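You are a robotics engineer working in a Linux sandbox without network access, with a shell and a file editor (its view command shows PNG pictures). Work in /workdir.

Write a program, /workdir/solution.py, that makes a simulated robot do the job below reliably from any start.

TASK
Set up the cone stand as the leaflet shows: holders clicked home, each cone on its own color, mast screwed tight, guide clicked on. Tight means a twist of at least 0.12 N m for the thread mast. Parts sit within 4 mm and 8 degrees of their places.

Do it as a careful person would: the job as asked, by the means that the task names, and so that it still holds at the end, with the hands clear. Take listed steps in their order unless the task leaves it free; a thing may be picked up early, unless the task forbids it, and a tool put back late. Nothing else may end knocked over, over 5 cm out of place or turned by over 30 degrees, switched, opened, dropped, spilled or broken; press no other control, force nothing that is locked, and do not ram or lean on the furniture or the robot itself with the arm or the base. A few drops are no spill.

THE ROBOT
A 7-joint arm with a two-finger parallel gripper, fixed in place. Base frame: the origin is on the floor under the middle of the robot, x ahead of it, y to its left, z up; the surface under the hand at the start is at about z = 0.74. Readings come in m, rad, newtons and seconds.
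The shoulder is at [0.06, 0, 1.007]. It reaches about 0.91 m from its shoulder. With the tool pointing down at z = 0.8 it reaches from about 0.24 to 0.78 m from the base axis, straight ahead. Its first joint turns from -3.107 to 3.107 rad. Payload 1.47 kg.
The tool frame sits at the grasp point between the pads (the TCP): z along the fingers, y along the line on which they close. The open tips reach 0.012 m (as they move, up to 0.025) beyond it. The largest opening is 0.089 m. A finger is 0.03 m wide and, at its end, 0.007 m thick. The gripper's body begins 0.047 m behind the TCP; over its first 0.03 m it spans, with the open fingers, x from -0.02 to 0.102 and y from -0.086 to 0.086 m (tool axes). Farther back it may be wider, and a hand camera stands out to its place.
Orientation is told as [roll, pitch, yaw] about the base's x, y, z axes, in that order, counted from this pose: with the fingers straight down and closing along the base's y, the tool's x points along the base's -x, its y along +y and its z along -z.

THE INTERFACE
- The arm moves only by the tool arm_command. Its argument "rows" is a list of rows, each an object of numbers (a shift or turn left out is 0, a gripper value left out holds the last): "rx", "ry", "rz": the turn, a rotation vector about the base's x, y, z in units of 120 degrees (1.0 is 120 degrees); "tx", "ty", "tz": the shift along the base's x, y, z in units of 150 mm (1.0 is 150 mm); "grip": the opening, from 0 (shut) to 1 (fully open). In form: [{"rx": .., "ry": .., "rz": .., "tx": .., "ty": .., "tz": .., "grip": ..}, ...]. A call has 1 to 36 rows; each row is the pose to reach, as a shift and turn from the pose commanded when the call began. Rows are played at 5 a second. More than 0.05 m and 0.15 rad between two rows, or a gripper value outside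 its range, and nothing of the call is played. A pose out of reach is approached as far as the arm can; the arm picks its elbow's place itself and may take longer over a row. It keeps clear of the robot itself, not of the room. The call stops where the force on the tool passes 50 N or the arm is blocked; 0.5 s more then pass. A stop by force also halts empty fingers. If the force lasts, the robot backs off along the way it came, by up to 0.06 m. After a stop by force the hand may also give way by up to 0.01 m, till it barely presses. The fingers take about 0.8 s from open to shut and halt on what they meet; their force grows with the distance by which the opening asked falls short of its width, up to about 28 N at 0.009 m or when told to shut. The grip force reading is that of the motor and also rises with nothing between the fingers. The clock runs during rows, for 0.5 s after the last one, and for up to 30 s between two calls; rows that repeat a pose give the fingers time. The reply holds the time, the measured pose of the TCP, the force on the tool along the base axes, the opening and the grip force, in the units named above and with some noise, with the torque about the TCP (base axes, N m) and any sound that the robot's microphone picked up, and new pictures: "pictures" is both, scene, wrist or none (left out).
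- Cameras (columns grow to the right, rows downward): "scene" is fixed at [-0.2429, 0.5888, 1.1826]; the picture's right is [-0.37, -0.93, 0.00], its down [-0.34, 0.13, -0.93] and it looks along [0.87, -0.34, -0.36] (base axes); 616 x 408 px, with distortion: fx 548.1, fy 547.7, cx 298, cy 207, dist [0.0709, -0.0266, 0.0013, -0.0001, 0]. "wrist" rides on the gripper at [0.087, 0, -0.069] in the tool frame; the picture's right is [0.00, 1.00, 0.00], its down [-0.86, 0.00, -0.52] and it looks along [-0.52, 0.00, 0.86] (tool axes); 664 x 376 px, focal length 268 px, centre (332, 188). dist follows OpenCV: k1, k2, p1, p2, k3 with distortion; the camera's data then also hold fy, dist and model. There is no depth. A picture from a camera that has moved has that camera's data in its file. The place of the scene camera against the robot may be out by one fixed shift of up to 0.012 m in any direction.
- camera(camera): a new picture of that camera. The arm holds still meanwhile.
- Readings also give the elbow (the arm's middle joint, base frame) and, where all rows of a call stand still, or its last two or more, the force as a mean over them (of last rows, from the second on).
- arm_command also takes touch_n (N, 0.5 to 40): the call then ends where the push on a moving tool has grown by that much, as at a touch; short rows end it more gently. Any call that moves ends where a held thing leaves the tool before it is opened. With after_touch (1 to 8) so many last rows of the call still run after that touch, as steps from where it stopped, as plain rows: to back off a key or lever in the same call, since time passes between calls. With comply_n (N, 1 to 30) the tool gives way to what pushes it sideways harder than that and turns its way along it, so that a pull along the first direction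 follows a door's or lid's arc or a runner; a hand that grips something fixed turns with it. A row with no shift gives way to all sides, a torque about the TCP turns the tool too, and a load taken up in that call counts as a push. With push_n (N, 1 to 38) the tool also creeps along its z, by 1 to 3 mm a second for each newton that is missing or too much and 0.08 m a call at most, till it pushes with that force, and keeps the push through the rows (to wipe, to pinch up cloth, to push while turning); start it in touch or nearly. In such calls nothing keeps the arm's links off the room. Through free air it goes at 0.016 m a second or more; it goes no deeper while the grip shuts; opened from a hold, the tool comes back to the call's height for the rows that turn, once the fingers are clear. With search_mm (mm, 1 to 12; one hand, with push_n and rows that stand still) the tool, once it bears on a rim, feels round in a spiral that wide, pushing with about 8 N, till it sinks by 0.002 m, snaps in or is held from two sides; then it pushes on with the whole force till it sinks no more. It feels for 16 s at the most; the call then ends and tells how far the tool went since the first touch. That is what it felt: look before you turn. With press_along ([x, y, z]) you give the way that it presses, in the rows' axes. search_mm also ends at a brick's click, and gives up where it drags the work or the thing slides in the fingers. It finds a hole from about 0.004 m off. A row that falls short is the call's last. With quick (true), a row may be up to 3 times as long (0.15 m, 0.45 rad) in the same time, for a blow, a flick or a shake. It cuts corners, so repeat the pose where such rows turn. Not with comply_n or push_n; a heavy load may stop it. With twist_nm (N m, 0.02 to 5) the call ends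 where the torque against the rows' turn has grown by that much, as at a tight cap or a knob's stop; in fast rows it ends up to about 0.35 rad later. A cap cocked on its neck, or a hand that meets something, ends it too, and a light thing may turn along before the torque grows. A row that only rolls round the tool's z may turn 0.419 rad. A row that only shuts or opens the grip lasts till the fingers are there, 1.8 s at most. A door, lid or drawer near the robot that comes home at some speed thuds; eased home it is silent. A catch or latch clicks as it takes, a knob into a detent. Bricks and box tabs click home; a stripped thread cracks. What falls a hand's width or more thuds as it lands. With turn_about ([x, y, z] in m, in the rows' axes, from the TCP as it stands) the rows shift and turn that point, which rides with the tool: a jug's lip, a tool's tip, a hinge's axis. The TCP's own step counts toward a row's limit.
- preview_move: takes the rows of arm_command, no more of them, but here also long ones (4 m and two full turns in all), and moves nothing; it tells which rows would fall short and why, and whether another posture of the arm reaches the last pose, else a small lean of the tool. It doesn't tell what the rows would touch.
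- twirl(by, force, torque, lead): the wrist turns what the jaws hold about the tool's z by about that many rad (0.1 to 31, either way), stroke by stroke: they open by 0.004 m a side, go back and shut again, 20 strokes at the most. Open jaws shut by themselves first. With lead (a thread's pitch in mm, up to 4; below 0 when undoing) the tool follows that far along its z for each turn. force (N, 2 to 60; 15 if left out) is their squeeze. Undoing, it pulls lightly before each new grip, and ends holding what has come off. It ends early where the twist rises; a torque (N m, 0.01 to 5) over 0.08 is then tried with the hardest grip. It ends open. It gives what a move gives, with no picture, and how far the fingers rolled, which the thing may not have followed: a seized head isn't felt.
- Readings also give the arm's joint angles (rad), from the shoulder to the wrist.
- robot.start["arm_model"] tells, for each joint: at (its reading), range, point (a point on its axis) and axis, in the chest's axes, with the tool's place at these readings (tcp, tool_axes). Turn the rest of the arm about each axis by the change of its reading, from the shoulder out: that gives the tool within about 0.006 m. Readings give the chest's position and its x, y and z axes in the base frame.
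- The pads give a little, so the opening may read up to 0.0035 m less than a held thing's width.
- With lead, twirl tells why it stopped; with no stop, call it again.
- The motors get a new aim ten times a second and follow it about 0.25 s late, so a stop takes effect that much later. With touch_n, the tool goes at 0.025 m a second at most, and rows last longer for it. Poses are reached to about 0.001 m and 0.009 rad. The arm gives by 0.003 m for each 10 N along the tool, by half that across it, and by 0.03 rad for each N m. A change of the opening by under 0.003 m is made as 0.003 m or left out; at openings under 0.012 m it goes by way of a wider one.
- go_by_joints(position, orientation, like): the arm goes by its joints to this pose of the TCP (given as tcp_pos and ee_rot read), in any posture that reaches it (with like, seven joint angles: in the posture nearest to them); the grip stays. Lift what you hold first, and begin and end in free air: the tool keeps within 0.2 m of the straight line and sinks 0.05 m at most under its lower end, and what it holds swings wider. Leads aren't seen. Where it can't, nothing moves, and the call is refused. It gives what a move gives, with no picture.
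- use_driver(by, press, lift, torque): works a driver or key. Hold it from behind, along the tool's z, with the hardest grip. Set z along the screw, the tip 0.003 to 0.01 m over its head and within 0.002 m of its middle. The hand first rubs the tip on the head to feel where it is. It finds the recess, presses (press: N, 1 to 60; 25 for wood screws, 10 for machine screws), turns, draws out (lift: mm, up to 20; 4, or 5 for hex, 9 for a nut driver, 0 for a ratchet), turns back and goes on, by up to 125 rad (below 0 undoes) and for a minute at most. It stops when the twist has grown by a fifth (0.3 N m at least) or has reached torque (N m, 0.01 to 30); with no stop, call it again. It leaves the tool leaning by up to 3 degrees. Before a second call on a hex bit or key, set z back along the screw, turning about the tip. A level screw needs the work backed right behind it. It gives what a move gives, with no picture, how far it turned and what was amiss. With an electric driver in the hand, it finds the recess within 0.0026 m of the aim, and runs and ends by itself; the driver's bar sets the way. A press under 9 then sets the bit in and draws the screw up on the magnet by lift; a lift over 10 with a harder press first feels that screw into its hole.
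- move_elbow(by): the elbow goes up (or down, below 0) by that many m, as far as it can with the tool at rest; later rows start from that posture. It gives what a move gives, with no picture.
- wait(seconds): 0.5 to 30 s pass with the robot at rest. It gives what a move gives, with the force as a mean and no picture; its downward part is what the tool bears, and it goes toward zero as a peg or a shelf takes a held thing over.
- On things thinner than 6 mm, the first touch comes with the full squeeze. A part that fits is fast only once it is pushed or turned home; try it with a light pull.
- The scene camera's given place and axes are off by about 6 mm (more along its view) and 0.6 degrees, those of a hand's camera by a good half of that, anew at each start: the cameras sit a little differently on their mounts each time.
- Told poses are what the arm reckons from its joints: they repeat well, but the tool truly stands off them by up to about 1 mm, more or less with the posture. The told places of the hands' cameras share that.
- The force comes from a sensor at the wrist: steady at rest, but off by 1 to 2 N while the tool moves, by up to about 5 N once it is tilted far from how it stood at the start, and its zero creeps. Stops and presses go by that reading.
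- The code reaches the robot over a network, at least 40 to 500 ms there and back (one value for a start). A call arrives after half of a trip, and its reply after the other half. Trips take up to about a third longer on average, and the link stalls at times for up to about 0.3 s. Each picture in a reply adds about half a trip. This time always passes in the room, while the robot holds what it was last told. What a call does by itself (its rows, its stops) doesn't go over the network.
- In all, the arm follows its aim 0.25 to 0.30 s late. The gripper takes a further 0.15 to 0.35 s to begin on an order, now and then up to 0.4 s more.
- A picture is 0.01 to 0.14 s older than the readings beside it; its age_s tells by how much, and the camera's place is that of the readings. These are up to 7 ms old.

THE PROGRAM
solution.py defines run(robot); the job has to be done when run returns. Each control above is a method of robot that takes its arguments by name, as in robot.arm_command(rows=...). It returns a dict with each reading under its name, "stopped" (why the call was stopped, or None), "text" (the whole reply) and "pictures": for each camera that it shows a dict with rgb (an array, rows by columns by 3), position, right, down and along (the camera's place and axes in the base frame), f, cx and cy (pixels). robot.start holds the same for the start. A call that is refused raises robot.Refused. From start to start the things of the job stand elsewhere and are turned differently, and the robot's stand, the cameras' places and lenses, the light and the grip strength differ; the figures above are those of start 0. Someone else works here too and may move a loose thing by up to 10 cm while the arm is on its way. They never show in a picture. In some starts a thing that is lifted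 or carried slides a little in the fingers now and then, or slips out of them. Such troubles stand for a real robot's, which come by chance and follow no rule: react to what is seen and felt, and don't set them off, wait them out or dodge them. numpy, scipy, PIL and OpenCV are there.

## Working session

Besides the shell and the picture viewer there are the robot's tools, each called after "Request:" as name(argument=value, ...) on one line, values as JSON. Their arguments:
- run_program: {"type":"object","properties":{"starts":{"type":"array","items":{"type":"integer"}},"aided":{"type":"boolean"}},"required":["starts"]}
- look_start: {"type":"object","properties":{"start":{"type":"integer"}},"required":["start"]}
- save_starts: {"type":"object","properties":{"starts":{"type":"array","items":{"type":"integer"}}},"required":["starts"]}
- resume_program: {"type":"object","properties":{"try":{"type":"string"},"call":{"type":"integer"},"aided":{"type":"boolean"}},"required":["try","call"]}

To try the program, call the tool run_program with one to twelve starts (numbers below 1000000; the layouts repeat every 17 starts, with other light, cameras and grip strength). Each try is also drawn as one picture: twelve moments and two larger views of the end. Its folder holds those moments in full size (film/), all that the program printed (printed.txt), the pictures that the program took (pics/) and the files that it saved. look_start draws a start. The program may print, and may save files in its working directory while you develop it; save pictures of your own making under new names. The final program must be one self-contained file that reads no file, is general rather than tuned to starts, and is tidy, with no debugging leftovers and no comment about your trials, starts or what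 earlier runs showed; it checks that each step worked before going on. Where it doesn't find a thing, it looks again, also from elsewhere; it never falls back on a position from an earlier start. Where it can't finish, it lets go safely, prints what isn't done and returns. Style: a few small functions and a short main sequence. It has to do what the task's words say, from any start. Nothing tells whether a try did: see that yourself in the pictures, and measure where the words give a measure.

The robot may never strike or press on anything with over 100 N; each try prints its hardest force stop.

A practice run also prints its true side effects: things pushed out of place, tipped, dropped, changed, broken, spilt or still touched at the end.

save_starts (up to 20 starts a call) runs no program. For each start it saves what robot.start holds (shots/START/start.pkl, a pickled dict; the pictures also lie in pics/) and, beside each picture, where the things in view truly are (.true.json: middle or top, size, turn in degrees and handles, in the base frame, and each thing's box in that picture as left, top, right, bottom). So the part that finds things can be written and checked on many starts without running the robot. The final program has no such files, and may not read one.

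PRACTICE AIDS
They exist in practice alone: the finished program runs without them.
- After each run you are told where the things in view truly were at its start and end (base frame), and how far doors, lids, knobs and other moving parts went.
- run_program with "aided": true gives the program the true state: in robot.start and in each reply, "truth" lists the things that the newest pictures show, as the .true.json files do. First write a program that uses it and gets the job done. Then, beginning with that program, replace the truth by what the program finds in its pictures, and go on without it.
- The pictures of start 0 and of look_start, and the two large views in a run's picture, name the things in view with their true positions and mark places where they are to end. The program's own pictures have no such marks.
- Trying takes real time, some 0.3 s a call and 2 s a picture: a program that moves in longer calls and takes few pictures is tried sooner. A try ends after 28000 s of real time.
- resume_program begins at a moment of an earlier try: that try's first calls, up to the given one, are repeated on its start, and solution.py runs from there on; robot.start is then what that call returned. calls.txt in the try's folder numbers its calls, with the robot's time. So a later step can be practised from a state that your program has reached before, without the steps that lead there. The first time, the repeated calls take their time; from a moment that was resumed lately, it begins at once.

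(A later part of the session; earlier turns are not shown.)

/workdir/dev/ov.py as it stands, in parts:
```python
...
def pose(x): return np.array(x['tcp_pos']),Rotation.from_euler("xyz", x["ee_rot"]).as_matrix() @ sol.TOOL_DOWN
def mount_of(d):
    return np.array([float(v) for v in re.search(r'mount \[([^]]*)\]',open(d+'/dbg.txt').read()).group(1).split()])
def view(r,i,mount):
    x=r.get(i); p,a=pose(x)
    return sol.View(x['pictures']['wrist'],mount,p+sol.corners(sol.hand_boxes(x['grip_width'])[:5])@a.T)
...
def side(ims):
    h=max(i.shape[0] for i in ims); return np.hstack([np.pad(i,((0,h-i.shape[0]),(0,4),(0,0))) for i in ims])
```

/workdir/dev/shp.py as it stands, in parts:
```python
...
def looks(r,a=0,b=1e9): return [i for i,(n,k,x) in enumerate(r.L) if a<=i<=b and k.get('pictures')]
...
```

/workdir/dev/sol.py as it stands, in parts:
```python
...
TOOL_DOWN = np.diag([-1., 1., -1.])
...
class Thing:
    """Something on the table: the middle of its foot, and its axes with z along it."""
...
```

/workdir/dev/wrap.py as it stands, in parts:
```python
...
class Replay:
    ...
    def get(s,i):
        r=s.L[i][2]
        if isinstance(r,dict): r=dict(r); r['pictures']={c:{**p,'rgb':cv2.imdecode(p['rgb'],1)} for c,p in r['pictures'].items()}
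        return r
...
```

```bash
cd /workdir/dev; cat p3.py
```

```text
# ---------------------------------------------------------------- taking and putting down

def span(thing, axes):
    """How wide a thing is between the fingers."""
    return thing.shape.heights[-1] + .002 if abs(thing.axis @ axes[:, 1]) > .7 else GRIPS[thing.kind].width


def grasp(table, thing, yaw, lean):
    """The tool's pose for taking a thing; for a lying one the yaw counts from its length."""
    grip = GRIPS[thing.kind]
    axes = hand(yaw + (bearing(thing.axis) if thing.lying else 0), lean)
    height = grip.height if span(thing, axes) == grip.width else thing.shape.heights[-1] / 2
    pos = thing.foot + height * thing.axis - .012 * axes[:, 2]
    lowest = pos[2] + (corners(hand_boxes(grip.width)[:2]) @ axes[2]).min()
    return pos + max(table.ground(thing.key) + grip.floor - lowest, 0) * UP, axes


def grasp_cost(table, thing, option, cloud):
    pos, axes = grasp(table, thing, *option)
    if spare_reach(pos + .05 * UP, axes) < 0:
        return np.inf
    return awkwardness((pos, axes), span(thing, axes) + PLAY, cloud, table.height)


def placing(thing, pose, foot, spin=0.):
    """The tool's pose that holds the thing upright with its foot there."""
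    twist = turn(spin * UP) @ righting(thing.axis)
    return foot + twist @ (pose[0] - thing.foot), twist @ pose[1]


def best_placing(table, thing, pose, seat):
    """The cost and the spin of the handiest way to hold the thing over its seat."""
    cloud, costs = table.cloud(thing), []
    for spin in AROUND:
        pos, axes = placing(thing, pose, seat.foot + .004 * UP, spin)
        if spare_reach(pos + (JOINTS[thing.kind].entry + .02) * UP, axes) >= 0:
            near = cloud[cloud[:, 2] > table.height + PLATE + .002] if thing.kind == "holder" else cloud
            costs.append((awkwardness((pos, axes), GRIPS[thing.kind].width + PLAY, near, table.height), spin))
    return min(costs, default=(np.inf, 0.))


def plan_grasp(table, thing, seat):
    """The cost, yaw and lean of the best grasp from which the thing can go straight to its seat."""
    cloud, plans = table.cloud(thing), []
    yaws, leans = (AROUND, GRIPS[thing.kind].leans) if thing.upright else ([0.], (-20, -10, 0))
    for lean in np.radians(leans):
        cost, yaw = min((grasp_cost(table, thing, (yaw, lean), cloud), yaw) for yaw in yaws)
        if cost < np.inf:
            cost += best_placing(table, thing, grasp(table, thing, yaw, lean), seat)[0] + 3 * lean
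        plans.append((cost, yaw, lean))
    return min(plans)


def plan_tipping(table, thing, cloud):
    """The cost, yaw and lean of the best grasp for tipping the thing onto another face."""
    yaws = [0.] if thing.lying else AROUND
    return min((grasp_cost(table, thing, (yaw, lean), cloud) + extra, yaw, lean)
               for yaw in yaws for lean, extra in ((-.35, 0), (-.23, 1)))


def spot_it(arm, table, thing):
    """Measures a thing anew from close by."""
    trials = [thing.moved(nudge) for nudge in NUDGES]
    if refit(thing, [arm.look()], trials, ON_TABLE, others=table.things(thing)) < LEAST_QUALITY[thing.kind] - .08:
        if thing in table.loose:
            table.loose.remove(thing)
            table.doubtful.append(thing.key)
        raise Trouble(f"the {thing} is not where it was")


def reach_for(arm, table, thing, option):
    """Brings the open fingers round a thing, checking its place on the way."""
    if max(abs(arm.reply["joint angles"][2]), abs(arm.reply["joint angles"][4]) / 2) > .9:
        rise_clear(arm)
    pos, axes = grasp(table, thing, *option)
    arm.grip(span(thing, axes) + PLAY)
    travel(arm, table, (in_reach(pos + .075 * UP, axes), axes))
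    spot_it(arm, table, thing)
    pos, axes = grasp(table, thing, *option)
    arm.move(in_reach(pos + .06 * UP, axes), axes)
    if arm.feel(pos, 5) and arm.pos[2] > pos[2] + .003:
        raise Trouble(f"the hand touched something on its way to the {thing}")


def take(arm, table, thing, option):
    reach_for(arm, table, thing, option)
    arm.grip(0)
    if not -.005 < arm.opening - span(thing, arm.axes) < .008:
        raise Trouble(f"the fingers did not close on the {thing}")
    across = arm.axes[:, 1]
    table.spots += [(np.r_[thing.key[:2], table.height], .036)] * bool(table.ground(thing.key) == table.height and thing.kind != "mast")
    crosswise = thing.axis @ across
    square = unit(crosswise * across if abs(crosswise) > .7 else thing.axis - crosswise * across)
    middle = thing.foot + (thing.shape.heights[-1] / 2 if abs(crosswise) > .7 else GRIPS[thing.kind].height) * thing.axis
    twist = turn(np.cross(thing.axis, square))
    thing.foot, thing.axes = middle + twist @ (thing.foot - middle) + ((arm.pos - middle) @ across) * across, twist @ thing.axes
    arm.held, arm.taken_at = thing, arm.pose
    arm.lift(.05)


def measure_held(arm, view):
    """Finds how the held thing sits in the fingers."""
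    trials = [arm.held.moved(-slide * UP, turn(swing * arm.axes[:, 1]), arm.pos) for slide, swing in SLIDES]
    if refit(arm.held, [view], trials, IN_HAND, frame=arm.axes) < .35:
        raise Trouble(f"the {arm.held} cannot be made out in the hand")


def let_go(arm):
    """Opens the fingers and draws the hand up and back."""
    arm.held = None
    arm.grip(arm.opening + PLAY)
    arm.move(in_reach(arm.pos + .07 * unit(UP - arm.axes[:, 2]), arm.axes))


def resting(thing, ground):
    """The thing as it will settle on its lowest point when it is let go."""
    tilt, height = min(thing.shape.rests, key=lambda rest: abs(np.cos(np.radians(rest[0])) - thing.axis[2]))
    way = bearing(thing.axis)
    axes = tipped(way, np.radians(tilt))
    twist = axes @ tipped(way, np.arccos(np.clip(thing.axis[2], -1, 1))).T
    skin = thing.at(thing.shape.skin)
    lowest = skin[skin[:, 2].argmin()]
    return Thing(thing.kind, np.r_[(lowest + twist @ (thing.foot - lowest))[:2], ground + height], axes, thing.tint)


def height_over(ground, pose, thing):
    """How far the lowest point of the fingers and the held thing is over the ground."""
    tips = pose[0] + corners(hand_boxes(GRIPS[thing.kind].width)[:2]).reshape(-1, 3) @ pose[1].T
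    return min(tips[:, 2].min(), thing.at(thing.shape.skin)[:, 2].min()) - ground


def plan_setting_down(table, thing, pose, lean):
    """The cost and the pose for setting the thing down on a bare spot, handy for the next grasp."""
    cloud, plans = table.cloud(thing), [(np.inf, None)]
    for yaw in AROUND:
        level = np.zeros(3), hand(yaw, lean)
        held = carried(thing, pose, level)
        rest = resting(held, 0.)
        size = np.linalg.norm((rest.at(rest.shape.skin) - rest.key)[:, :2], axis=1).max()
        offset = np.r_[-rest.key[:2], -height_over(0., level, held)]
        for spot, room in table.spots:
            goal = spot + offset, level[1]
            if room < size + .008 or abs(hand_yaw(*goal)) > (1.4 if lean > .6 else 2.6):
                continue
            after = Thing(thing.kind, rest.foot + spot - rest.key * (1, 1, 0), rest.axes)
            if spare_reach(spot + .12 * UP, TOOL_DOWN) < .01 or np.linalg.norm(cloud - after.key, axis=1).min() < size + .015:
                continue
            cost = awkwardness(goal, span(thing, pose[1]) + PLAY, cloud, table.height - .01) + 1.5 * np.linalg.norm(goal[0] - pose[0])
            cost += 60 * max(size + .025 - room, 0)
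            if cost < min(plans, key=lambda plan: plan[0])[0]:
                plans.append((cost + (0 if after.upright else plan_tipping(table, after, cloud)[0]), goal))
    return min(plans, key=lambda plan: plan[0])


def turn_over(arm, table, thing):
    """Tips a thing towards standing up or, where the hand cannot get at it so, lays it handier."""
    cloud = table.cloud(thing)
    cost, yaw, lean = plan_tipping(table, thing, cloud)
    end_lean = TIPPING_LEAN
    if cost > 3 and thing.lying:
        yaws = [0, np.pi] + [np.pi / 2, -np.pi / 2] * (thing.kind == "holder")
        other = min((grasp_cost(table, thing, (yaw, lean), cloud) + 3 + abs(lean) + abs(np.sin(yaw)), yaw, lean)
                    for yaw in yaws for lean in (-.35, -.2, 0, .2, .4))
        if other[0] < cost:
            cost, yaw, lean = other
            end_lean = lean
    if cost == np.inf:
        raise Trouble(f"the hand cannot get at the {thing}")
    take(arm, table, thing, (yaw, lean))
    cost, goal = plan_setting_down(table, thing, arm.pose, end_lean)
    if cost == np.inf:
        raise Trouble(f"there is no free spot for the {thing}")
    travel(arm, table, (goal[0] + .03 * UP, goal[1]))
    arm.feel(goal[0] - .008 * UP, 3, .0015)
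    rest = resting(thing, table.height)
    let_go(arm)
    thing.foot, thing.axes = rest.foot, rest.axes


# ---------------------------------------------------------------- the steps

def line_up(arm, table, step):
    """Holds the part upright just over what it goes onto; returns the tool's place for that."""
    for _ in range(4):
        view = arm.look()
        measure_held(arm, view)
        if refit(table.base, [view], [table.base.moved(0.)], [.003, .003, 0, 0, 0, .03], others=table.things()) < .5:
            raise Trouble("the base is not where it was")
        foot = table.seat(*step).foot + (JOINTS[step[0]].entry + .005) * UP
        miss, plumb = foot - arm.held.foot, arm.held.axis[2] > np.cos(JOINTS[step[0]].lean)
        if plumb and np.linalg.norm(miss) < .003:
            break
        arm.move(*((arm.pos + miss,) if plumb else placing(arm.held, arm.pose, foot)))
    return arm.pos + foot - arm.held.foot


def insert(arm, table, step):
    """Lowers the held part onto its seat, trying round about if it lands on a rim."""
    joint, level = JOINTS[step[0]], table.seat(*step).foot[2]
    for offset in PECKS:
        arm.feel(line_up(arm, table, step) + offset - (joint.entry + .01) * UP, joint.force, .0015)
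        if arm.held.foot[2] - level < joint.caught:
            return
        arm.lift(level + joint.entry + .005 - arm.held.foot[2])
    raise Trouble(f"the {arm.held} did not go on")


def bring(arm, table, step):
    """Fetches a part and puts it in its place on the base."""
    seat = table.seat(*step)
    parts = [thing for thing in table.loose if (thing.kind, thing.tint) == (seat.kind, seat.tint)]
    if not parts:
        raise Trouble(f"no loose {seat} was found")
    thing = min(parts, key=lambda part: 0 if part.upright else 1 + plan_tipping(table, part, table.cloud(part))[0])
    for _ in range(4):
        if not thing.upright and thing.kind != "mast":
            turn_over(arm, table, thing)
    cost, *option = plan_grasp(table, thing, seat)
    if cost == np.inf:
        raise Trouble(f"the hand cannot get at the {thing}")
    take(arm, table, thing, option)
    spin = best_placing(table, thing, arm.pose, seat)[1]
    pos, axes = placing(thing, arm.pose, seat.foot + (JOINTS[thing.kind].entry + .025) * UP, spin)
    travel(arm, table, (in_reach(pos, axes), axes))
    arm.clicked = False
    insert(arm, table, step)
    if thing.kind in CLICKING:
        arm.press(thing.foot[2] - seat.foot[2])
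        if arm.clicked:
            table.fast.add(step)
    table.loose.remove(thing)
    table.seated.add(step)
    let_go(arm)
    if sits(table, [arm.look()], *step) is None:
        raise Trouble(f"the {thing} does not show in its place")


def click_home(arm, table, step):
    """Presses a part home with the shut fingertips, harder if no click is heard."""
    seat = table.seat(*step)
    top = seat.foot + (seat.shape.heights[-1] + .025) * UP
    cloud, now = table.cloud(seat), bearing(arm.pos - SHOULDER) + hand_yaw(*arm.pose)
    yaw = min(now + AROUND, key=lambda yaw: awkwardness((top, hand(yaw)), 0., cloud, table.height) + abs(wrap(yaw - now)))
    travel(arm, table, (top + (JOINTS[seat.kind].entry + .005) * UP, hand(yaw)))
    arm.grip(0)
    arm.clicked = False
    if not arm.feel(top - .005 * UP, 5, .002):
        raise Trouble(f"the {seat} was not under the fingers")
    arm.press(arm.pos[2] - top[2])
    proud = arm.pos[2] - top[2]
    arm.lift(.06)
    height = sits(table, [arm.look()], *step)
    if height is None or not (arm.clicked or max(proud, height) < HOME[seat.kind]):
        raise Trouble(f"the {seat} did not go home")


def tighten(arm, table):
    """Screws the standing mast down until it stops at the wanted torque."""
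    mast = table.seat("mast")
    mast.foot = mast.foot + .004 * UP
    reach_for(arm, table, mast, (bearing(mast.foot - SHOULDER), 0.))
    stops = 0
    for _ in range(7):
        reply = arm.call("twirl", by=25, force=15, torque=MAST_TORQUE, lead=1.25)
        stops = stops + 1 if "torque asked" in reply["text"] else 0
        if stops == 2:
            break
    arm.aim = arm.pos
    let_go(arm)
    if stops < 2:
        raise Trouble("the mast did not get tight")


def assemble(arm, table):
    for step in STEPS:
        if step not in table.seated:
            bring(arm, table, step)
        if step not in table.fast:
            if step[0] == "mast":
                tighten(arm, table)
            elif step[0] in CLICKING:
                click_home(arm, table, step)
            table.fast.add(step)


def inspect(arm, table):
    """Looks at the finished stand from three sides."""
    rise_clear(arm)
    side, views = bearing(table.base.foot - SHOULDER), []
    for yaw in -1.2, 0, 1.2:
        axes = hand(side + yaw, .9)
        travel(arm, table, (table.base.foot + .27 * UP - .17 * heading(side + yaw), axes))
        views.append(arm.look())
    review(table, views)
    if len(table.seated) < len(STEPS):
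        raise Trouble("not every part shows in its place")


def free_hand(arm, table):
    """Puts a held part back where it was taken, and opens the fingers."""
    if arm.held:
        try:
            arm.lift(.04)
            pos, axes = arm.taken_at
            travel(arm, table, (in_reach(pos + .05 * UP, axes), axes))
            arm.feel(pos - .002 * UP, 3)
        except Trouble:
            if arm.held:
                arm.feel(arm.pos - height_over(table.height, arm.pose, arm.held) * UP, 3)
    if arm.opening > .004:
        let_go(arm)


def run(robot):
    arm, table = Arm(robot), Table()
    for attempt in range(12):
        try:
            if attempt:
                free_hand(arm, table)
            survey(arm, table, (0, .15, -.15, .3, -.3)[attempt % 5])
            assemble(arm, table)
            inspect(arm, table)
            rise_clear(arm)
            print("The cone stand is set up.")
            return
        except Trouble as trouble:
            print(f"Looking again: {trouble}.")
    print("Not done:", [step for step in STEPS if step not in table.fast])
```

```bash
cd /workdir/dev; cat build.py wrap.py wrapper_solution.py ov.py shp.py ed.py show.sh; ls /workdir /workdir/runs | head -80
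```

```text
import os
d='/workdir/dev/'
s=open(d+'p1.py').read().replace('\n\nclass Trouble',open(d+'consts.txt').read()+'\n\nclass Trouble',1)+open(d+'p2.py').read()
if os.path.exists(d+'p3.py'): s+=open(d+'p3.py').read()
open(d+'sol.py','w').write(s)
"""dev wrapper: logs calls, pickles replies"""
import sys,pickle,time,numpy as np,cv2,builtins,traceback
np.set_printoptions(precision=4,suppress=True,linewidth=200)
STD=('time','tcp_pos','ee_rot','ft_force','moment','grip_width','finger_force','joint angles','elbow','chest position','chest axes',"joints allow a turn about the tool's z of")
class Rec:
    def __init__(s,robot):
        s.r=robot; s.start=robot.start; s.Refused=robot.Refused; s.n=0; s.f=open('log.pkl','wb'); s.dbg=open('dbg.txt','w',buffering=1); s.put(('start',{},robot.start)); s.truth={}
    def put(s,x):
        name,k,r=x
        if isinstance(r,dict):
            r=dict(r); r['pictures']={c:{**p,'rgb':cv2.imencode('.png',np.ascontiguousarray(p['rgb']))[1]} for c,p in r.get('pictures',{}).items()}
        pickle.dump((name,k,r),s.f); s.f.flush()
    def log(s,*a): print(*a,file=s.dbg)
    def __getattr__(s,name):
        def f(**k):
            s.n+=1
            try: r=getattr(s.r,name)(**k)
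            except s.Refused as e:
                s.log(s.n,name,'REFUSED',e); s.put((name,k,str(e))); raise
            s.put((name,k,r)); describe(s,name,k,r); return r
        return f
def describe(s,name,k,r):
    who='<'.join(x.name for x in traceback.extract_stack()[::-1] if x.filename.endswith('sol.py') and x.name not in('call','play','follow','run','<lambda>'))[:44]
    extra=[l[:200].replace('the force on the tool changed by as much as was asked; the commanded pose now lies on the row\'s line, as far along as the tool got','TOUCH') for l in r['text'].split('\n') if l.split(':')[0] not in STD and 'picture' not in l[:12]]
    o={a:b for a,b in k.items() if a not in('rows','position','orientation','like')}
    if name=='preview_move':
        if 'fall short' in r['text']: s.log(s.n,'preview',r['text'][r['text'].find('('):][:110])
    elif 'tcp_pos' in r: s.log(s.n,who,len(k.get('rows',[])),o or '','t',r['time'],r['tcp_pos'],'F',r['ft_force'],'w',r['grip_width'],r['finger_force'],'q357',np.round(r['joint angles'],1)[[2,4,6]],*extra)
class Replay:
    class Refused(Exception): pass
    def __init__(s,d,quiet=True):
        s.L=[]; s.n=0; s.quiet=quiet
        with open(d+'/log.pkl','rb') as f:
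            while 1:
                try: s.L.append(pickle.load(f))
                except EOFError: break
        s.start=s.get(0)
    def get(s,i):
        r=s.L[i][2]
        if isinstance(r,dict): r=dict(r); r['pictures']={c:{**p,'rgb':cv2.imdecode(p['rgb'],1)} for c,p in r['pictures'].items()}
        return r
    def log(s,*a): print(*a)
    def __getattr__(s,name):
        def f(**k):
            s.n+=1
            if s.n>=len(s.L) or s.L[s.n][0]!=name: raise SystemExit(f'replay ends at {s.n}')
            r=s.get(s.n)
            if isinstance(r,str): raise s.Refused(r)
            return r
        return f
def instrument(m,rob):
    def logged(name):
        f=getattr(m,name)
        def g(thing,views,*a,**k):
            f0,a0=thing.foot.copy(),thing.axis.copy(); q=f(thing,views,*a,**k)
            who=sys._getframe(1).f_code.co_name; who2=sys._getframe(2).f_code.co_name
            if who not in('find_loose','refit','<listcomp>','<genexpr>','review') and not(who2=='review' and q<.4): rob.log('    fit',who,thing,thing.foot,'d',((thing.foot-f0)*1000).round(1),'turn %.1f tilt %.1f q %.2f'%(np.degrees(np.arccos(min(1,a0@thing.axis))),np.degrees(np.arccos(np.clip(thing.axis[2],-1,1))),q))
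            return q
        setattr(m,name,g)
    logged('fit'); logged('refit')
    s0=m.survey
    def survey(arm,table,*a):
        t=time.process_time(); ok=s0(arm,table,*a)
        rob.log('  SURVEY',ok,'cpu %.0f'%(time.process_time()-t),'mount',arm.mount,sorted(table.seated,key=str),'leaflet',None if table.leaflet is None else table.leaflet.mean((0,1)),'spots',len(table.spots)); [rob.log('     ',t,t.key.round(3),int(np.degrees(np.arccos(np.clip(t.axis[2],-1,1))))) for t in table.loose]; return ok
    m.survey=survey
    def pr(*a): rob.log('  PRINT',*a); builtins.print(f'[{rob.n}]',*a) if isinstance(rob,Rec) else None
    m.print=pr
import os,sys; os.environ['OMP_NUM_THREADS']=os.environ['OPENBLAS_NUM_THREADS']='1'
sys.path.insert(0,'/workdir/dev')
import sol,wrap
def run(robot):
    r=wrap.Rec(robot); wrap.instrument(sol,r)
    p=sol.print; n=[0]
    def pr(*a):
        p(*a); n[0]+=1
        if n[0]>=int(open('/workdir/dev/maxtrouble').read()): raise KeyboardInterrupt
    sol.print=pr
    try: sol.run(r)
    except KeyboardInterrupt: pass
    r.log('cpu',wrap.time.process_time())
import wrap,numpy as np,cv2,sol,re
from scipy.spatial.transform import Rotation
def pose(x): return np.array(x['tcp_pos']),Rotation.from_euler("xyz", x["ee_rot"]).as_matrix() @ sol.TOOL_DOWN
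def mount_of(d):
    return np.array([float(v) for v in re.search(r'mount \[([^]]*)\]',open(d+'/dbg.txt').read()).group(1).split()])
def view(r,i,mount):
    x=r.get(i); p,a=pose(x)
    return sol.View(x['pictures']['wrist'],mount,p+sol.corners(sol.hand_boxes(x['grip_width'])[:5])@a.T)
def draw(v,things,k=5,pad=25,mask=True):
    px=np.concatenate([v.project(t.outline(v.eye)[0]) for t in things]); lo=np.maximum(px.min(0)-pad,0).astype(int); hi=np.minimum(px.max(0)+pad,[663,375]).astype(int)
    im=cv2.resize(np.ascontiguousarray(v.raw[lo[1]:hi[1],lo[0]:hi[0],::-1]),None,fx=k,fy=k,interpolation=cv2.INTER_CUBIC); m=v.clear()
    for t,c in zip(things,[(0,0,255),(0,255,0),(255,0,0),(255,0,255)]):
        for q in v.project(t.outline(v.eye)[0]):
            if not mask or sol.sample(m,q[None])[0]>.99: cv2.circle(im,tuple(np.round((q-lo+.5)*k-.5).astype(int)),2,c,-1)
    return im
def side(ims):
    h=max(i.shape[0] for i in ims); return np.hstack([np.pad(i,((0,h-i.shape[0]),(0,4),(0,0))) for i in ims])
from ov import *
from sol import *
def rim(data,r,h,fixh=None,verbose=True):
    """data: (view, thing, others)"""
    for reach in (4,3,2,1.5,1.5):
        A=[];b=[];W=[]
        for v,t,others in data:
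            a=np.arange(72)*np.pi/36; out=heading(a); P=r*out+h*UP; eye=(v.eye-t.foot)@t.axes
            rays=P+np.array([.003,.006,.01,.02,.04,.07])[:,None,None]*unit(eye-P)
            ok=(np.hypot(rays[...,0],rays[...,1])>t.shape.radius(rays[...,2])-8e-4).all(0)
            px,ac=v.across(t.at(P),np.cross(UP,out)@t.axes.T); ok&=sample(v.clear(others),px)>.99
            if ok.sum()<5: continue
            off,sure=v.nearest_edges(px[ok],ac[ok],reach)
            J=np.stack([((v.project(t.at(P+1e-4*d))-px)*ac).sum(1)[ok]/1e-4 for d in (out,UP)],1)
            A.append(J);b.append(off);W.append(sure/(1+(off/(.4*reach))**2))
        A,b,W=map(np.concatenate,(A,b,W)); N=A.T@(A*W[:,None])+np.diag([1e3,1e14 if fixh else 1e3]); d=np.linalg.solve(N,A.T@(W*b)); r+=d[0];h+=d[1]
    print('rim r %.2f h %.2f  sd %s n %d w %.2f rms %.2f'%(r*1e3,h*1e3,(np.sqrt(np.diag(np.linalg.inv(N)))*1e3*.5).round(2),len(b),W.mean(),np.sqrt((W*b*b).sum()/W.sum())))
def profile(data,step=2):
    t0=data[0][1]; R,L,S=t0.shape.sides; n=len(L); acc=[[] for _ in L]
    for v,t,others in data:
        pts,ways,shows=t.shape.outline(((v.eye-t.foot)@t.axes)[None]); pts,ways,shows=pts[0,:2*n],ways[0,:2*n],shows[0,:2*n]
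        px,ac=v.across(t.at(pts),ways@t.axes.T); ok=shows&(sample(v.clear(others),px)>.99)
        off,sure=v.nearest_edges(px,ac,3); J=((v.project(t.at(pts+1e-4*unit(pts*(1,1,0))))-px)*ac).sum(1)/1e-4
        for k in np.flatnonzero(ok&(sure>.7)): acc[k%n].append(off[k]/J[k])
    print(' '.join('%d:%.1f(%d)'%(L[k]*1e3,(R[k]+np.median(acc[k]))*1e3,len(acc[k])) for k in range(0,n,step) if acc[k]))
def looks(r,a=0,b=1e9): return [i for i,(n,k,x) in enumerate(r.L) if a<=i<=b and k.get('pictures')]
from wrap import Replay
def sub(f,a,b):
    s=open(f).read(); assert s.count(a)==1,(f,a,s.count(a)); open(f,'w').write(s.replace(a,b))
def between(f,a,b,new):
    s=open(f).read(); i=s.index(a); j=s.index(b,i+1) if b else len(s); open(f,'w').write(s[:i]+new+s[j:])
#!/bin/bash
# show.sh dir from to
awk -v a=$2 -v b=$3 '/^[0-9]/{n=$1} n>=a&&n<=b' /workdir/runs/$1/dbg.txt | grep -v "^[0-9]* look" | sed -E 's/ mean force: \[[^]]*\]//; s/<bring<assembl?e?//; s/ t [0-9.]+ / /' | cut -c1-${4:-230}
/workdir:
dev
pics
runs
shots
solution.py
start0

/workdir/runs:
002_start1
003_start1
004_start1
005_start0
005_start1
005_start10
005_start11
005_start2
005_start3
005_start4
005_start5
005_start6
005_start7
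005_start8
005_start9
006_start12
006_start13
006_start14
006_start15
006_start16
007_start1
008_start1
009_start1
010_start1
011_start1
012_start1
013_start3
014_start1
015_start1
016_start1
017_start1
018_start1
019_start1
020_start1
021_start1
022_start1
023_start1
024_start1
025_start1
026_start1
027_start2
```

```bash
cd /workdir/dev; ./show.sh 027_start2 300 432 200
```

```text
300 feel<reach_for<take 18 {'touch_n': 5} [0.505, 0.084, 0.8107] F [0.2, -1.3, -0.1] w 0.064 0.3 q357 [ 0.3 -0.1 -0. ]
301 grip<take 2  [0.5049, 0.0841, 0.8102] F [0.0, -1.4, 0.1] w 0.0444 27.5 q357 [ 0.3 -0.1 -0. ]
302 move<lift<take 6  [0.5046, 0.0841, 0.8598] F [0.2, -1.1, -0.5] w 0.0444 27.6 q357 [ 0.3 -0.  -0. ]
304 travel 21  [0.3499, 0.2669, 0.8922] F [-0.1, -1.1, -0.4] w 0.0444 27.6 q357 [ 0.5  0.1 -0.1]
    fit measure_held yellow cone [0.3502 0.2666 0.8236] d [ 0.5 -0.3  1.1] turn 0.1 tilt 0.1 q 0.88
    fit line_up base [0.4233 0.2672 0.7578] d [-0.1 -0.   0. ] turn 0.0 tilt 0.0 q 1.00
306 move<line_up<insert 4  [0.3494, 0.267, 0.8712] F [0.1, -1.2, -0.3] w 0.0444 27.8 q357 [ 0.5  0.1 -0.1]
    fit measure_held yellow cone [0.3497 0.2669 0.8024] d [ 0.   0.2 -0.2] turn 0.2 tilt 0.2 q 0.85
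    fit line_up base [0.4231 0.2674 0.7578] d [-0.2  0.2  0. ] turn 0.0 tilt 0.0 q 0.99
308 feel<insert 35 {'touch_n': 5} [0.3493, 0.2672, 0.8266] F [0.2, -1.4, 0.2] w 0.044 27.7 q357 [ 0.6  0.  -0. ] stopped in row 34: TOUCH
309 grip<let_go 2  [0.3493, 0.2672, 0.8266] F [0.4, -1.3, 0.0] w 0.0583 0.1 q357 [ 0.6  0.  -0. ]
310 move<let_go 7  [0.3496, 0.2682, 0.8968] F [0.0, -1.2, 0.1] w 0.0583 0.1 q357 [ 0.5  0.1 -0.1]
    fit sits yellow cone [0.3499 0.267  0.757 ] d [ 0.4  0.2 -0.7] turn 0.4 tilt 0.4 q 0.82
312 grip<reach_for<take 2  [0.3495, 0.2681, 0.8967] F [-0.1, -1.2, -0.2] w 0.0352 0.1 q357 [ 0.5  0.1 -0.1]
314 travel<reach_for<take 18  [0.5885, 0.1834, 0.966] F [0.0, -1.6, 0.0] w 0.0352 0.1 q357 [ 0.3 -0.1  0.1]
    fit spot_it mast [0.5891 0.1835 0.7472] d [ 0.2 -0.1  0.6] turn 0.3 tilt 0.2 q 0.74
316 move<reach_for<take 3  [0.5899, 0.1835, 0.9525] F [0.1, -1.3, 0.2] w 0.0352 0.1 q357 [ 0.3 -0.1  0.1]
317 feel<reach_for<take 18 {'touch_n': 5} [0.5894, 0.1841, 0.8916] F [-0.1, -0.9, 0.1] w 0.0352 0.0 q357 [ 0.3 -0.1  0.2]
318 grip<take 2  [0.5894, 0.1841, 0.8918] F [-0.2, -0.9, 0.1] w 0.022 28.1 q357 [ 0.3 -0.1  0.2]
319 move<lift<take 6  [0.5898, 0.1842, 0.9419] F [0.2, -1.3, -0.8] w 0.022 27.3 q357 [ 0.3 -0.1  0.1]
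321 travel 20  [0.4227, 0.2673, 0.941] F [0.2, -1.1, -0.5] w 0.022 28.2 q357 [0.4 0.  0.1]
    fit measure_held mast [0.4225 0.2662 0.7981] d [-0.5 -1.2  1.6] turn 1.2 tilt 1.1 q 0.85
    fit line_up base [0.4232 0.2672 0.7578] d [ 0.1 -0.2  0. ] turn 0.0 tilt 0.0 q 1.00
323 move<line_up<insert 4  [0.4209, 0.2664, 0.9198] F [0.1, -1.0, -0.5] w 0.022 28.3 q357 [0.5 0.  0.1]
    fit measure_held mast [0.4252 0.2676 0.7766] d [ 2.   1.1 -0.3] turn 0.9 tilt 1.0 q 0.82
    fit line_up base [0.4234 0.2672 0.7578] d [0.2 0.1 0. ] turn 0.0 tilt 0.0 q 0.99
325 move<line_up<insert 3  [0.4212, 0.2664, 0.9197] F [0.2, -1.1, -0.6] w 0.022 26.9 q357 [0.5 0.  0.1]
    fit measure_held mast [0.4197 0.2646 0.7773] d [-3.5 -2.   1.1] turn 2.0 tilt 2.0 q 0.84
    fit line_up base [0.4234 0.2671 0.7578] d [-0.  -0.1  0. ] turn 0.0 tilt 0.0 q 1.00
327 move<line_up<insert 3  [0.4211, 0.2661, 0.918] F [0.1, -1.3, -0.7] w 0.022 28.6 q357 [0.4 0.  0.1]
    fit measure_held mast [0.4251 0.2675 0.7753] d [ 1.6  0.6 -0.3] turn 0.9 tilt 0.7 q 0.85
    fit line_up base [0.4233 0.267  0.7578] d [-0.1 -0.1  0. ] turn 0.0 tilt 0.0 q 1.00
329 feel<insert 17 {'touch_n': 3} [0.4213, 0.2665, 0.9092] F [0.9, -1.0, -0.3] w 0.022 27.7 q357 [0.5 0.  0.1] stopped in row 10: TOUCH
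330 move<lift<insert 3  [0.4192, 0.2665, 0.9189] F [0.1, -1.3, -0.7] w 0.022 27.3 q357 [0.5 0.  0.1]
    fit measure_held mast [0.4192 0.2664 0.7768] d [-4.  -1.4  0.7] turn 2.1 tilt 1.4 q 0.84
    fit line_up base [0.4228 0.2672 0.7578] d [-0.4  0.2  0. ] turn 0.0 tilt 0.0 q 1.00
332 move<line_up<insert 3  [0.4201, 0.2661, 0.9177] F [0.0, -1.1, -0.7] w 0.022 27.9 q357 [0.4 0.  0.1]
    fit measure_held mast [0.4253 0.2682 0.7758] d [ 1.9  0.6 -0.1] turn 1.1 tilt 1.2 q 0.86
    fit line_up base [0.4228 0.2671 0.7578] d [-0.  -0.1  0. ] turn 0.0 tilt 0.0 q 0.99
334 move<line_up<insert 3  [0.4204, 0.2659, 0.9189] F [-0.2, -1.5, -0.7] w 0.022 27.5 q357 [0.4 0.  0.1]
    fit measure_held mast [0.4209 0.2657 0.7771] d [-2.5 -1.2  0.3] turn 1.5 tilt 1.3 q 0.87
    fit line_up base [0.4229 0.267  0.7578] d [ 0.1 -0.1  0. ] turn 0.0 tilt 0.0 q 1.00
336 move<line_up<insert 3  [0.4196, 0.2654, 0.9181] F [0.1, -1.2, -0.6] w 0.022 27.3 q357 [0.4 0.  0.1]
    fit measure_held mast [0.425  0.268  0.7756] d [ 2.7  1.7 -0.7] turn 1.5 tilt 1.2 q 0.85
    fit line_up base [0.423  0.2673 0.7578] d [0.1 0.4 0. ] turn 0.0 tilt 0.0 q 1.00
338 move<line_up<insert 3  [0.4207, 0.2659, 0.9187] F [0.0, -1.4, -0.6] w 0.022 27.9 q357 [0.4 0.  0.1]
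339 feel<insert 18 {'touch_n': 3} [0.4209, 0.2663, 0.9092] F [0.7, -0.9, -0.4] w 0.022 28.3 q357 [0.4 0.  0.1] stopped in row 10: TOUCH
340 move<lift<insert 3  [0.4208, 0.2659, 0.9188] F [0.1, -1.5, -0.7] w 0.022 27.8 q357 [0.4 0.  0.1]
    fit measure_held mast [0.4201 0.2653 0.7768] d [-3.8 -2.2  0.7] turn 2.2 tilt 2.0 q 0.83
    fit line_up base [0.423  0.2673 0.7578] d [-0. -0.  0.] turn 0.0 tilt 0.0 q 0.99
342 move<line_up<insert 3  [0.4194, 0.2653, 0.918] F [-0.1, -1.1, -0.8] w 0.022 27.7 q357 [0.4 0.  0.1]
    fit measure_held mast [0.4253 0.2675 0.7755] d [ 2.5  1.2 -0.6] turn 1.5 tilt 1.2 q 0.84
    fit line_up base [0.4232 0.2671 0.7578] d [ 0.2 -0.2  0. ] turn 0.0 tilt 0.0 q 1.00
344 move<line_up<insert 3  [0.4203, 0.2669, 0.9187] F [-0.1, -1.1, -0.8] w 0.022 27.8 q357 [0.4 0.  0.1]
    fit measure_held mast [0.4243 0.268  0.7755] d [ 0.7 -0.  -0.7] turn 0.6 tilt 0.8 q 0.84
    fit line_up base [0.423  0.2669 0.7578] d [-0.2 -0.1  0. ] turn 0.0 tilt 0.0 q 1.00
346 feel<insert 17 {'touch_n': 3} [0.4204, 0.266, 0.9097] F [0.3, -0.8, -0.5] w 0.022 27.7 q357 [0.4 0.  0.1] stopped in row 9: TOUCH
347 move<lift<insert 3  [0.4204, 0.266, 0.9185] F [0.1, -1.4, -0.9] w 0.022 28.5 q357 [0.4 0.  0.1]
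    fit measure_held mast [0.4242 0.2678 0.7746] d [-0.4  0.6 -0.8] turn 0.3 tilt 1.1 q 0.83
    fit line_up base [0.4228 0.2671 0.7578] d [-0.2  0.2  0. ] turn 0.0 tilt 0.0 q 1.00
349 move<line_up<insert 3  [0.4211, 0.2663, 0.9197] F [0.1, -1.2, -0.5] w 0.022 28.1 q357 [0.4 0.  0.1]
    fit measure_held mast [0.4199 0.2654 0.7767] d [-2.6 -1.7  1. ] turn 1.8 tilt 1.8 q 0.81
    fit line_up base [0.423  0.2671 0.7578] d [0.2 0.  0. ] turn 0.0 tilt 0.0 q 1.00
351 move<line_up<insert 3  [0.4202, 0.2657, 0.9186] F [0.1, -1.1, -0.6] w 0.022 28.1 q357 [0.4 0.  0.1]
    fit measure_held mast [0.4245 0.2676 0.7752] d [ 1.6  1.1 -0.5] turn 1.0 tilt 0.9 q 0.85
    fit line_up base [0.423  0.2672 0.7578] d [-0.  0.  0.] turn 0.0 tilt 0.0 q 1.00
353 move<line_up<insert 3  [0.42, 0.2667, 0.9195] F [0.2, -1.5, -0.1] w 0.022 27.9 q357 [0.4 0.  0.1]
    fit measure_held mast [0.419  0.2653 0.7776] d [-3.  -2.2  1.6] turn 2.0 tilt 2.1 q 0.82
    fit line_up base [0.423  0.2669 0.7578] d [ 0.  -0.3  0. ] turn 0.0 tilt 0.0 q 1.00
355 move<line_up<insert 3  [0.4194, 0.2654, 0.9182] F [0.1, -1.2, -0.4] w 0.022 27.9 q357 [0.4 0.  0.1]
356 feel<insert 18 {'touch_n': 3} [0.4194, 0.2677, 0.9168] F [-0.3, -1.4, 0.6] w 0.022 27.7 q357 [0.4 0.  0.1] stopped in row 5: TOUCH
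357 move<lift<insert 3  [0.4192, 0.2673, 0.9179] F [-0.1, -1.3, -0.7] w 0.022 28.0 q357 [0.4 0.  0.1]
    fit measure_held mast [0.425  0.2693 0.775 ] d [ 1.7  0.9 -0.9] turn 1.0 tilt 1.2 q 0.85
    fit line_up base [0.4229 0.2672 0.7578] d [-0.1  0.3  0. ] turn 0.0 tilt 0.0 q 1.00
359 move<line_up<insert 3  [0.4198, 0.2664, 0.9188] F [-0.1, -1.5, -0.5] w 0.022 27.6 q357 [0.4 0.  0.1]
    fit measure_held mast [0.4225 0.2671 0.7762] d [-0.2  0.1  0.3] turn 0.1 tilt 0.1 q 0.84
    fit line_up base [0.423  0.267  0.7578] d [ 0.1 -0.1  0. ] turn 0.0 tilt 0.0 q 0.99
361 feel<insert 18 {'touch_n': 3} [0.4194, 0.2677, 0.9168] F [0.0, -1.3, 0.6] w 0.022 28.2 q357 [0.4 0.  0.1] stopped in row 5: TOUCH
362 move<lift<insert 3  [0.4196, 0.2676, 0.9186] F [0.0, -1.2, -0.5] w 0.022 28.1 q357 [0.4 0.  0.1]
    fit measure_held mast [0.4224 0.2684 0.7756] d [ 0.   0.2 -0.4] turn 0.0 tilt 0.1 q 0.82
    fit line_up base [0.423  0.2671 0.7578] d [0.  0.1 0. ] turn 0.0 tilt 0.0 q 1.00
364 feel<insert 17 {'touch_n': 3} [0.4205, 0.2664, 0.908] F [3.3, 0.2, -2.6] w 0.022 27.9 q357 [0.4 0.  0.1] stopped in row 10: TOUCH
365 grip<let_go 2  [0.4206, 0.2665, 0.908] F [-0.2, -1.4, 0.6] w 0.0356 0.1 q357 [0.4 0.  0.1]
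366 move<let_go 7  [0.4184, 0.2649, 0.9788] F [0.1, -1.2, 0.2] w 0.0356 0.1 q357 [0.4 0.1 0.1]
    fit sits mast [0.4212 0.2661 0.7646] d [-1.8 -1.   6.4] turn 0.8 tilt 0.8 q 0.84
368 grip<reach_for<tighten<assemble 2  [0.4183, 0.2649, 0.9786] F [0.1, -1.3, 0.1] w 0.0356 0.1 q357 [0.4 0.1 0.1]
370 travel<reach_for<tighten<assemble 8  [0.4226, 0.2672, 0.9828] F [0.0, -1.5, 0.3] w 0.0356 0.2 q357 [ 0.4  0.  -0. ]
    fit spot_it mast [0.4221 0.2668 0.7629] d [-0.9 -0.3  0.7] turn 0.1 tilt 0.1 q 0.85
372 move<reach_for<tighten<assemble 3  [0.4215, 0.2675, 0.9686] F [0.0, -1.2, 0.3] w 0.0356 0.1 q357 [ 0.4  0.  -0. ]
373 feel<reach_for<tighten<assemble 18 {'touch_n': 5} [0.4218, 0.2662, 0.9077] F [0.0, -1.4, 0.6] w 0.0356 0.1 q357 [ 0.4 -0.  -0. ]
374 tighten<assemble 0 {'by': 25, 'force': 15, 'torque': 0.2, 'lead': 1.25} [0.4213, 0.267, 0.9034] F [-0.1, -1.6, 0.1] w 0.0328 0.0 q357 [ 0.3 -0.   2.6] fingers rolled: 18.326 strokes: 7
375 tighten<assemble 0 {'by': 25, 'force': 15, 'torque': 0.2, 'lead': 1.25} [0.4218, 0.2677, 0.9024] F [-0.1, -1.7, 0.3] w 0.0337 0.0 q357 [ 0.4 -0.  -0.9] fingers rolled: 6.754 strokes: 5 stopped: th
376 tighten<assemble 0 {'by': 25, 'force': 15, 'torque': 0.2, 'lead': 1.25} [0.4218, 0.268, 0.9024] F [0.0, -1.3, 0.3] w 0.0323 0.0 q357 [ 0.4 -0.  -0.8] fingers rolled: 0.017 strokes: 2 stopped: the 
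377 grip<let_go<tighten<assemble 2  [0.4218, 0.2679, 0.9024] F [-0.1, -1.4, 0.3] w 0.0464 0.1 q357 [ 0.4 -0.  -0.8]
378 move<let_go<tighten<assemble 7  [0.4213, 0.2683, 0.9724] F [-0.1, -1.2, -0.2] w 0.0464 0.1 q357 [ 0.3  0.  -0.8]
379 grip<reach_for<take 2  [0.4213, 0.2684, 0.9723] F [-0.1, -1.3, -0.1] w 0.0312 0.0 q357 [ 0.3  0.  -0.8]
381 travel<reach_for<take 21  [0.6438, 0.3009, 0.8482] F [-0.2, -1.2, 0.3] w 0.0312 0.2 q357 [ 0.2 -0.1  0. ]
    fit spot_it guide [0.6436 0.3009 0.7398] d [-0.6  0.2 -0.3] turn 0.4 tilt 0.4 q 0.83
383 move<reach_for<take 4  [0.6429, 0.301, 0.8323] F [0.0, -1.2, 0.3] w 0.0312 0.1 q357 [ 0.2 -0.1  0. ]
384 feel<reach_for<take 17 {'touch_n': 5} [0.6436, 0.3005, 0.7725] F [0.1, -1.3, 0.4] w 0.0312 0.1 q357 [ 0.2 -0.2  0. ]
385 grip<take 2  [0.6437, 0.3007, 0.7729] F [0.2, -1.5, 0.4] w 0.0176 27.4 q357 [ 0.2 -0.2  0. ]
386 move<lift<take 6  [0.6438, 0.3011, 0.8233] F [0.0, -1.6, -0.3] w 0.0176 28.5 q357 [ 0.2 -0.2  0. ]
388 travel 21  [0.4231, 0.267, 0.9946] F [0.1, -1.6, -0.3] w 0.0176 28.1 q357 [ 0.3  0.  -0.2]
    fit measure_held guide [0.4233 0.2668 0.9619] d [ 0.4 -0.1  0.3] turn 1.0 tilt 1.1 q 0.68
    fit line_up base [0.4222 0.2668 0.7578] d [-0.9 -0.3  0. ] turn 0.0 tilt 0.0 q 0.97
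390 move<line_up<insert 4  [0.4224, 0.2668, 0.9743] F [0.2, -1.4, 0.0] w 0.0176 28.3 q357 [ 0.3  0.  -0.2]
    fit measure_held guide [0.4224 0.2668 0.9416] d [-0.2  0.  -0.3] turn 0.8 tilt 1.8 q 0.66
    fit line_up base [0.4221 0.2672 0.7578] d [-0.1  0.4  0. ] turn 0.0 tilt 0.0 q 0.96
392 move<line_up<insert 3  [0.4214, 0.2665, 0.9755] F [0.3, -1.7, 0.0] w 0.0176 28.1 q357 [ 0.3  0.  -0.2]
    fit measure_held guide [0.4221 0.2672 0.9429] d [-0.   0.2  0.4] turn 0.5 tilt 0.2 q 0.73
    fit line_up base [0.4219 0.2669 0.7578] d [-0.1 -0.2  0. ] turn 0.0 tilt 0.0 q 0.94
394 feel<insert 19 {'touch_n': 6} [0.4212, 0.2666, 0.9682] F [-0.3, -1.8, 0.1] w 0.0176 28.3 q357 [ 0.3  0.  -0.2] stopped in row 10: TOUCH
395 move<lift<insert 3  [0.4211, 0.2663, 0.9753] F [-0.1, -1.7, -0.2] w 0.0176 28.0 q357 [ 0.3  0.  -0.2]
    fit measure_held guide [0.4216 0.2666 0.9427] d [-0.1 -0.3  0.2] turn 0.3 tilt 0.1 q 0.72
    fit line_up base [0.422  0.2669 0.7578] d [ 0.  -0.1  0. ] turn 0.0 tilt 0.0 q 0.93
397 feel<insert 19 {'touch_n': 6} [0.4212, 0.2664, 0.9682] F [-0.3, -1.8, 0.6] w 0.0176 27.1 q357 [ 0.3  0.  -0.2] stopped in row 10: TOUCH
398 move<lift<insert 3  [0.4212, 0.2664, 0.9743] F [0.2, -1.5, -0.2] w 0.0176 27.9 q357 [ 0.3  0.  -0.2]
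    fit measure_held guide [0.4215 0.2667 0.9416] d [-0.2 -0.  -0.2] turn 0.1 tilt 0.2 q 0.72
    fit line_up base [0.4219 0.267  0.7578] d [-0.1  0.1  0. ] turn 0.0 tilt 0.0 q 0.94
400 feel<insert 18 {'touch_n': 6} [0.4231, 0.2671, 0.9691] F [-0.2, -1.6, 0.6] w 0.0176 27.6 q357 [ 0.3  0.  -0.2] stopped in row 8: TOUCH
401 move<lift<insert 3  [0.423, 0.2676, 0.9749] F [0.2, -1.7, -0.4] w 0.0176 27.6 q357 [ 0.3  0.  -0.2]
    fit measure_held guide [0.4235 0.2677 0.9419] d [ 0.2 -0.1 -0.2] turn 0.5 tilt 0.7 q 0.73
    fit line_up base [0.4221 0.267  0.7578] d [ 0.2 -0.   0. ] turn 0.0 tilt 0.0 q 0.94
403 feel<insert 18 {'touch_n': 6} [0.4219, 0.2681, 0.969] F [-0.1, -1.7, 0.5] w 0.0176 28.0 q357 [ 0.3  0.  -0.2] stopped in row 8: TOUCH
404 move<lift<insert 3  [0.4216, 0.2679, 0.9748] F [0.2, -1.6, -0.2] w 0.0176 27.6 q357 [ 0.3  0.  -0.2]
    fit measure_held guide [0.4219 0.2679 0.9416] d [-0.1 -0.2 -0.4] turn 0.8 tilt 1.1 q 0.72
    fit line_up base [0.422  0.2667 0.7578] d [-0.  -0.3  0. ] turn 0.0 tilt 0.0 q 0.93
406 feel<insert 18 {'touch_n': 6} [0.4212, 0.2678, 0.969] F [-0.3, -1.9, 0.6] w 0.0176 28.0 q357 [ 0.3  0.  -0.2] stopped in row 9: TOUCH
407 move<lift<insert 3  [0.4209, 0.2677, 0.9752] F [0.1, -1.4, -0.3] w 0.0176 27.6 q357 [ 0.3  0.  -0.2]
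    fit measure_held guide [0.4209 0.2676 0.9414] d [-0.4 -0.1 -0.5] turn 0.6 tilt 1.6 q 0.77
    fit line_up base [0.4218 0.2667 0.7578] d [-0.2  0.   0. ] turn 0.0 tilt 0.0 q 0.94
409 move<line_up<insert 3  [0.4211, 0.2668, 0.9763] F [0.1, -1.5, -0.2] w 0.0176 27.8 q357 [ 0.3  0.  -0.2]
    fit measure_held guide [0.4222 0.2672 0.9427] d [0.2 0.2 0.2] turn 0.4 tilt 0.6 q 0.75
    fit line_up base [0.4219 0.2668 0.7578] d [0.1 0.1 0. ] turn 0.0 tilt 0.0 q 0.92
411 feel<insert 19 {'touch_n': 6} [0.4204, 0.2665, 0.9565] F [0.2, -1.7, 1.2] w 0.0176 27.9 q357 [ 0.3  0.  -0.2] stopped in row 19: TOUCH
412 feel<press 23 {'touch_n': 28} [0.4216, 0.2673, 0.9531] F [-0.7, -2.4, 2.1] w 0.0176 27.8 q357 [ 0.3  0.  -0.2] stopped in row 19: TOUCH
413 feel<press 20 {'touch_n': 36} [0.4213, 0.2669, 0.9517] F [-2.3, -3.2, 0.6] w 0.0176 27.5 q357 [ 0.3  0.  -0.2] heard: snap stopped in row 20: TOUCH
414 grip<let_go 2  [0.422, 0.2682, 0.9522] F [0.3, -1.6, 0.7] w 0.0312 0.0 q357 [ 0.3  0.  -0.2]
415 move<let_go 7  [0.421, 0.2683, 1.023] F [0.3, -1.6, 0.2] w 0.0312 0.0 q357 [ 0.3  0.  -0.2]
    fit sits guide [0.4209 0.2659 0.9209] d [-1.  -0.9 -2.4] turn 1.4 tilt 1.4 q 0.87
418 rise_clear<inspect 9  [0.4212, 0.2693, 1.08] F [0.3, -1.5, 0.3] w 0.0312 0.0 q357 [ 0.3  0.  -0.2]
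419 jump<rise_clear<inspect 0  [0.4454, 0.2863, 1.0601] F [0.0, -0.6, 0.5] w 0.0312 0.1 q357 [ 0.5  0.4 -0.3]
421 travel<inspect 27  [0.2783, 0.3586, 1.0605] F [0.3, 1.2, 0.8] w 0.0312 0.0 q357 [ 0.9 -0.8  2.1]
422 travel<inspect 4  [0.2778, 0.3575, 1.0279] F [0.5, 1.2, 1.0] w 0.0312 0.0 q357 [ 0.9 -0.8  2.2]
425 travel<inspect 25  [0.2848, 0.1654, 1.0278] F [0.0, 0.2, 0.6] w 0.0312 0.0 q357 [-0.4 -0.8  0.5]
428 travel<inspect 25  [0.4666, 0.1025, 1.0278] F [-0.5, -2.0, -0.1] w 0.0312 0.1 q357 [-1.2 -0.6 -1. ]
    fit sits guide [0.4222 0.2665 0.9215] d [ 0.4 -0.3 -1.8] turn 1.6 tilt 1.6 q 0.72
    fit sits mast [0.4225 0.2668 0.7565] d [ 0.6  0.  -1.7] turn 0.2 tilt 0.2 q 0.55
    fit sits yellow cone [0.3488 0.2663 0.756 ] d [ 0.4  0.1 -1.7] turn 0.4 tilt 0.4 q 0.76
    fit sits green cone [0.4219 0.34   0.756 ] d [ 0.6 -0.3 -1.7] turn 0.6 tilt 0.6 q 0.74
    fit sits red cone [0.4967 0.2666 0.7561] d [ 1.3 -0.8 -1.6] turn 0.5 tilt 0.5 q 0.68
    fit sits blue cone [0.4238 0.1937 0.7561] d [ 1.3  0.4 -1.6] turn 0.3 tilt 0.3 q 0.75
431 rise_clear 9  [0.4666, 0.103, 1.0802] F [-0.5, -2.0, -0.3] w 0.0312 0.0 q357 [-1.1 -0.6 -1. ]
432 jump<rise_clear 0  [0.5257, 0.1166, 1.0595] F [0.3, -0.2, 0.9] w 0.0312 0.0 q357 [ 0.5  0.4 -0.3]
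  PRINT The cone stand is set up.
cpu 69.489856071
```

```bash
cd /workdir/dev; cat > t3.py <<'E'
from shp import *
d='/workdir/runs/027_start2'; r=Replay(d); m=mount_of(d)
L=looks(r,320,364); print(L)
ims=[]
for i in L[:4]:
    v=view(r,i,m); p,a=pose(r.get(i))
    t=Thing('mast',p+.143*a[:,2],a@TOOL_DOWN)
    ims.append(cv2.resize(v.raw[0:300,270:400,::-1],None,fx=3.2,fy=3.2,interpolation=cv2.INTER_CUBIC))
cv2.imwrite('/tmp/a.png',side(ims))
E
python3 t3.py
```

```text
[322, 324, 326, 328, 331, 333, 335, 337, 341, 343, 345, 348, 350, 352, 354, 358, 360, 363]
```

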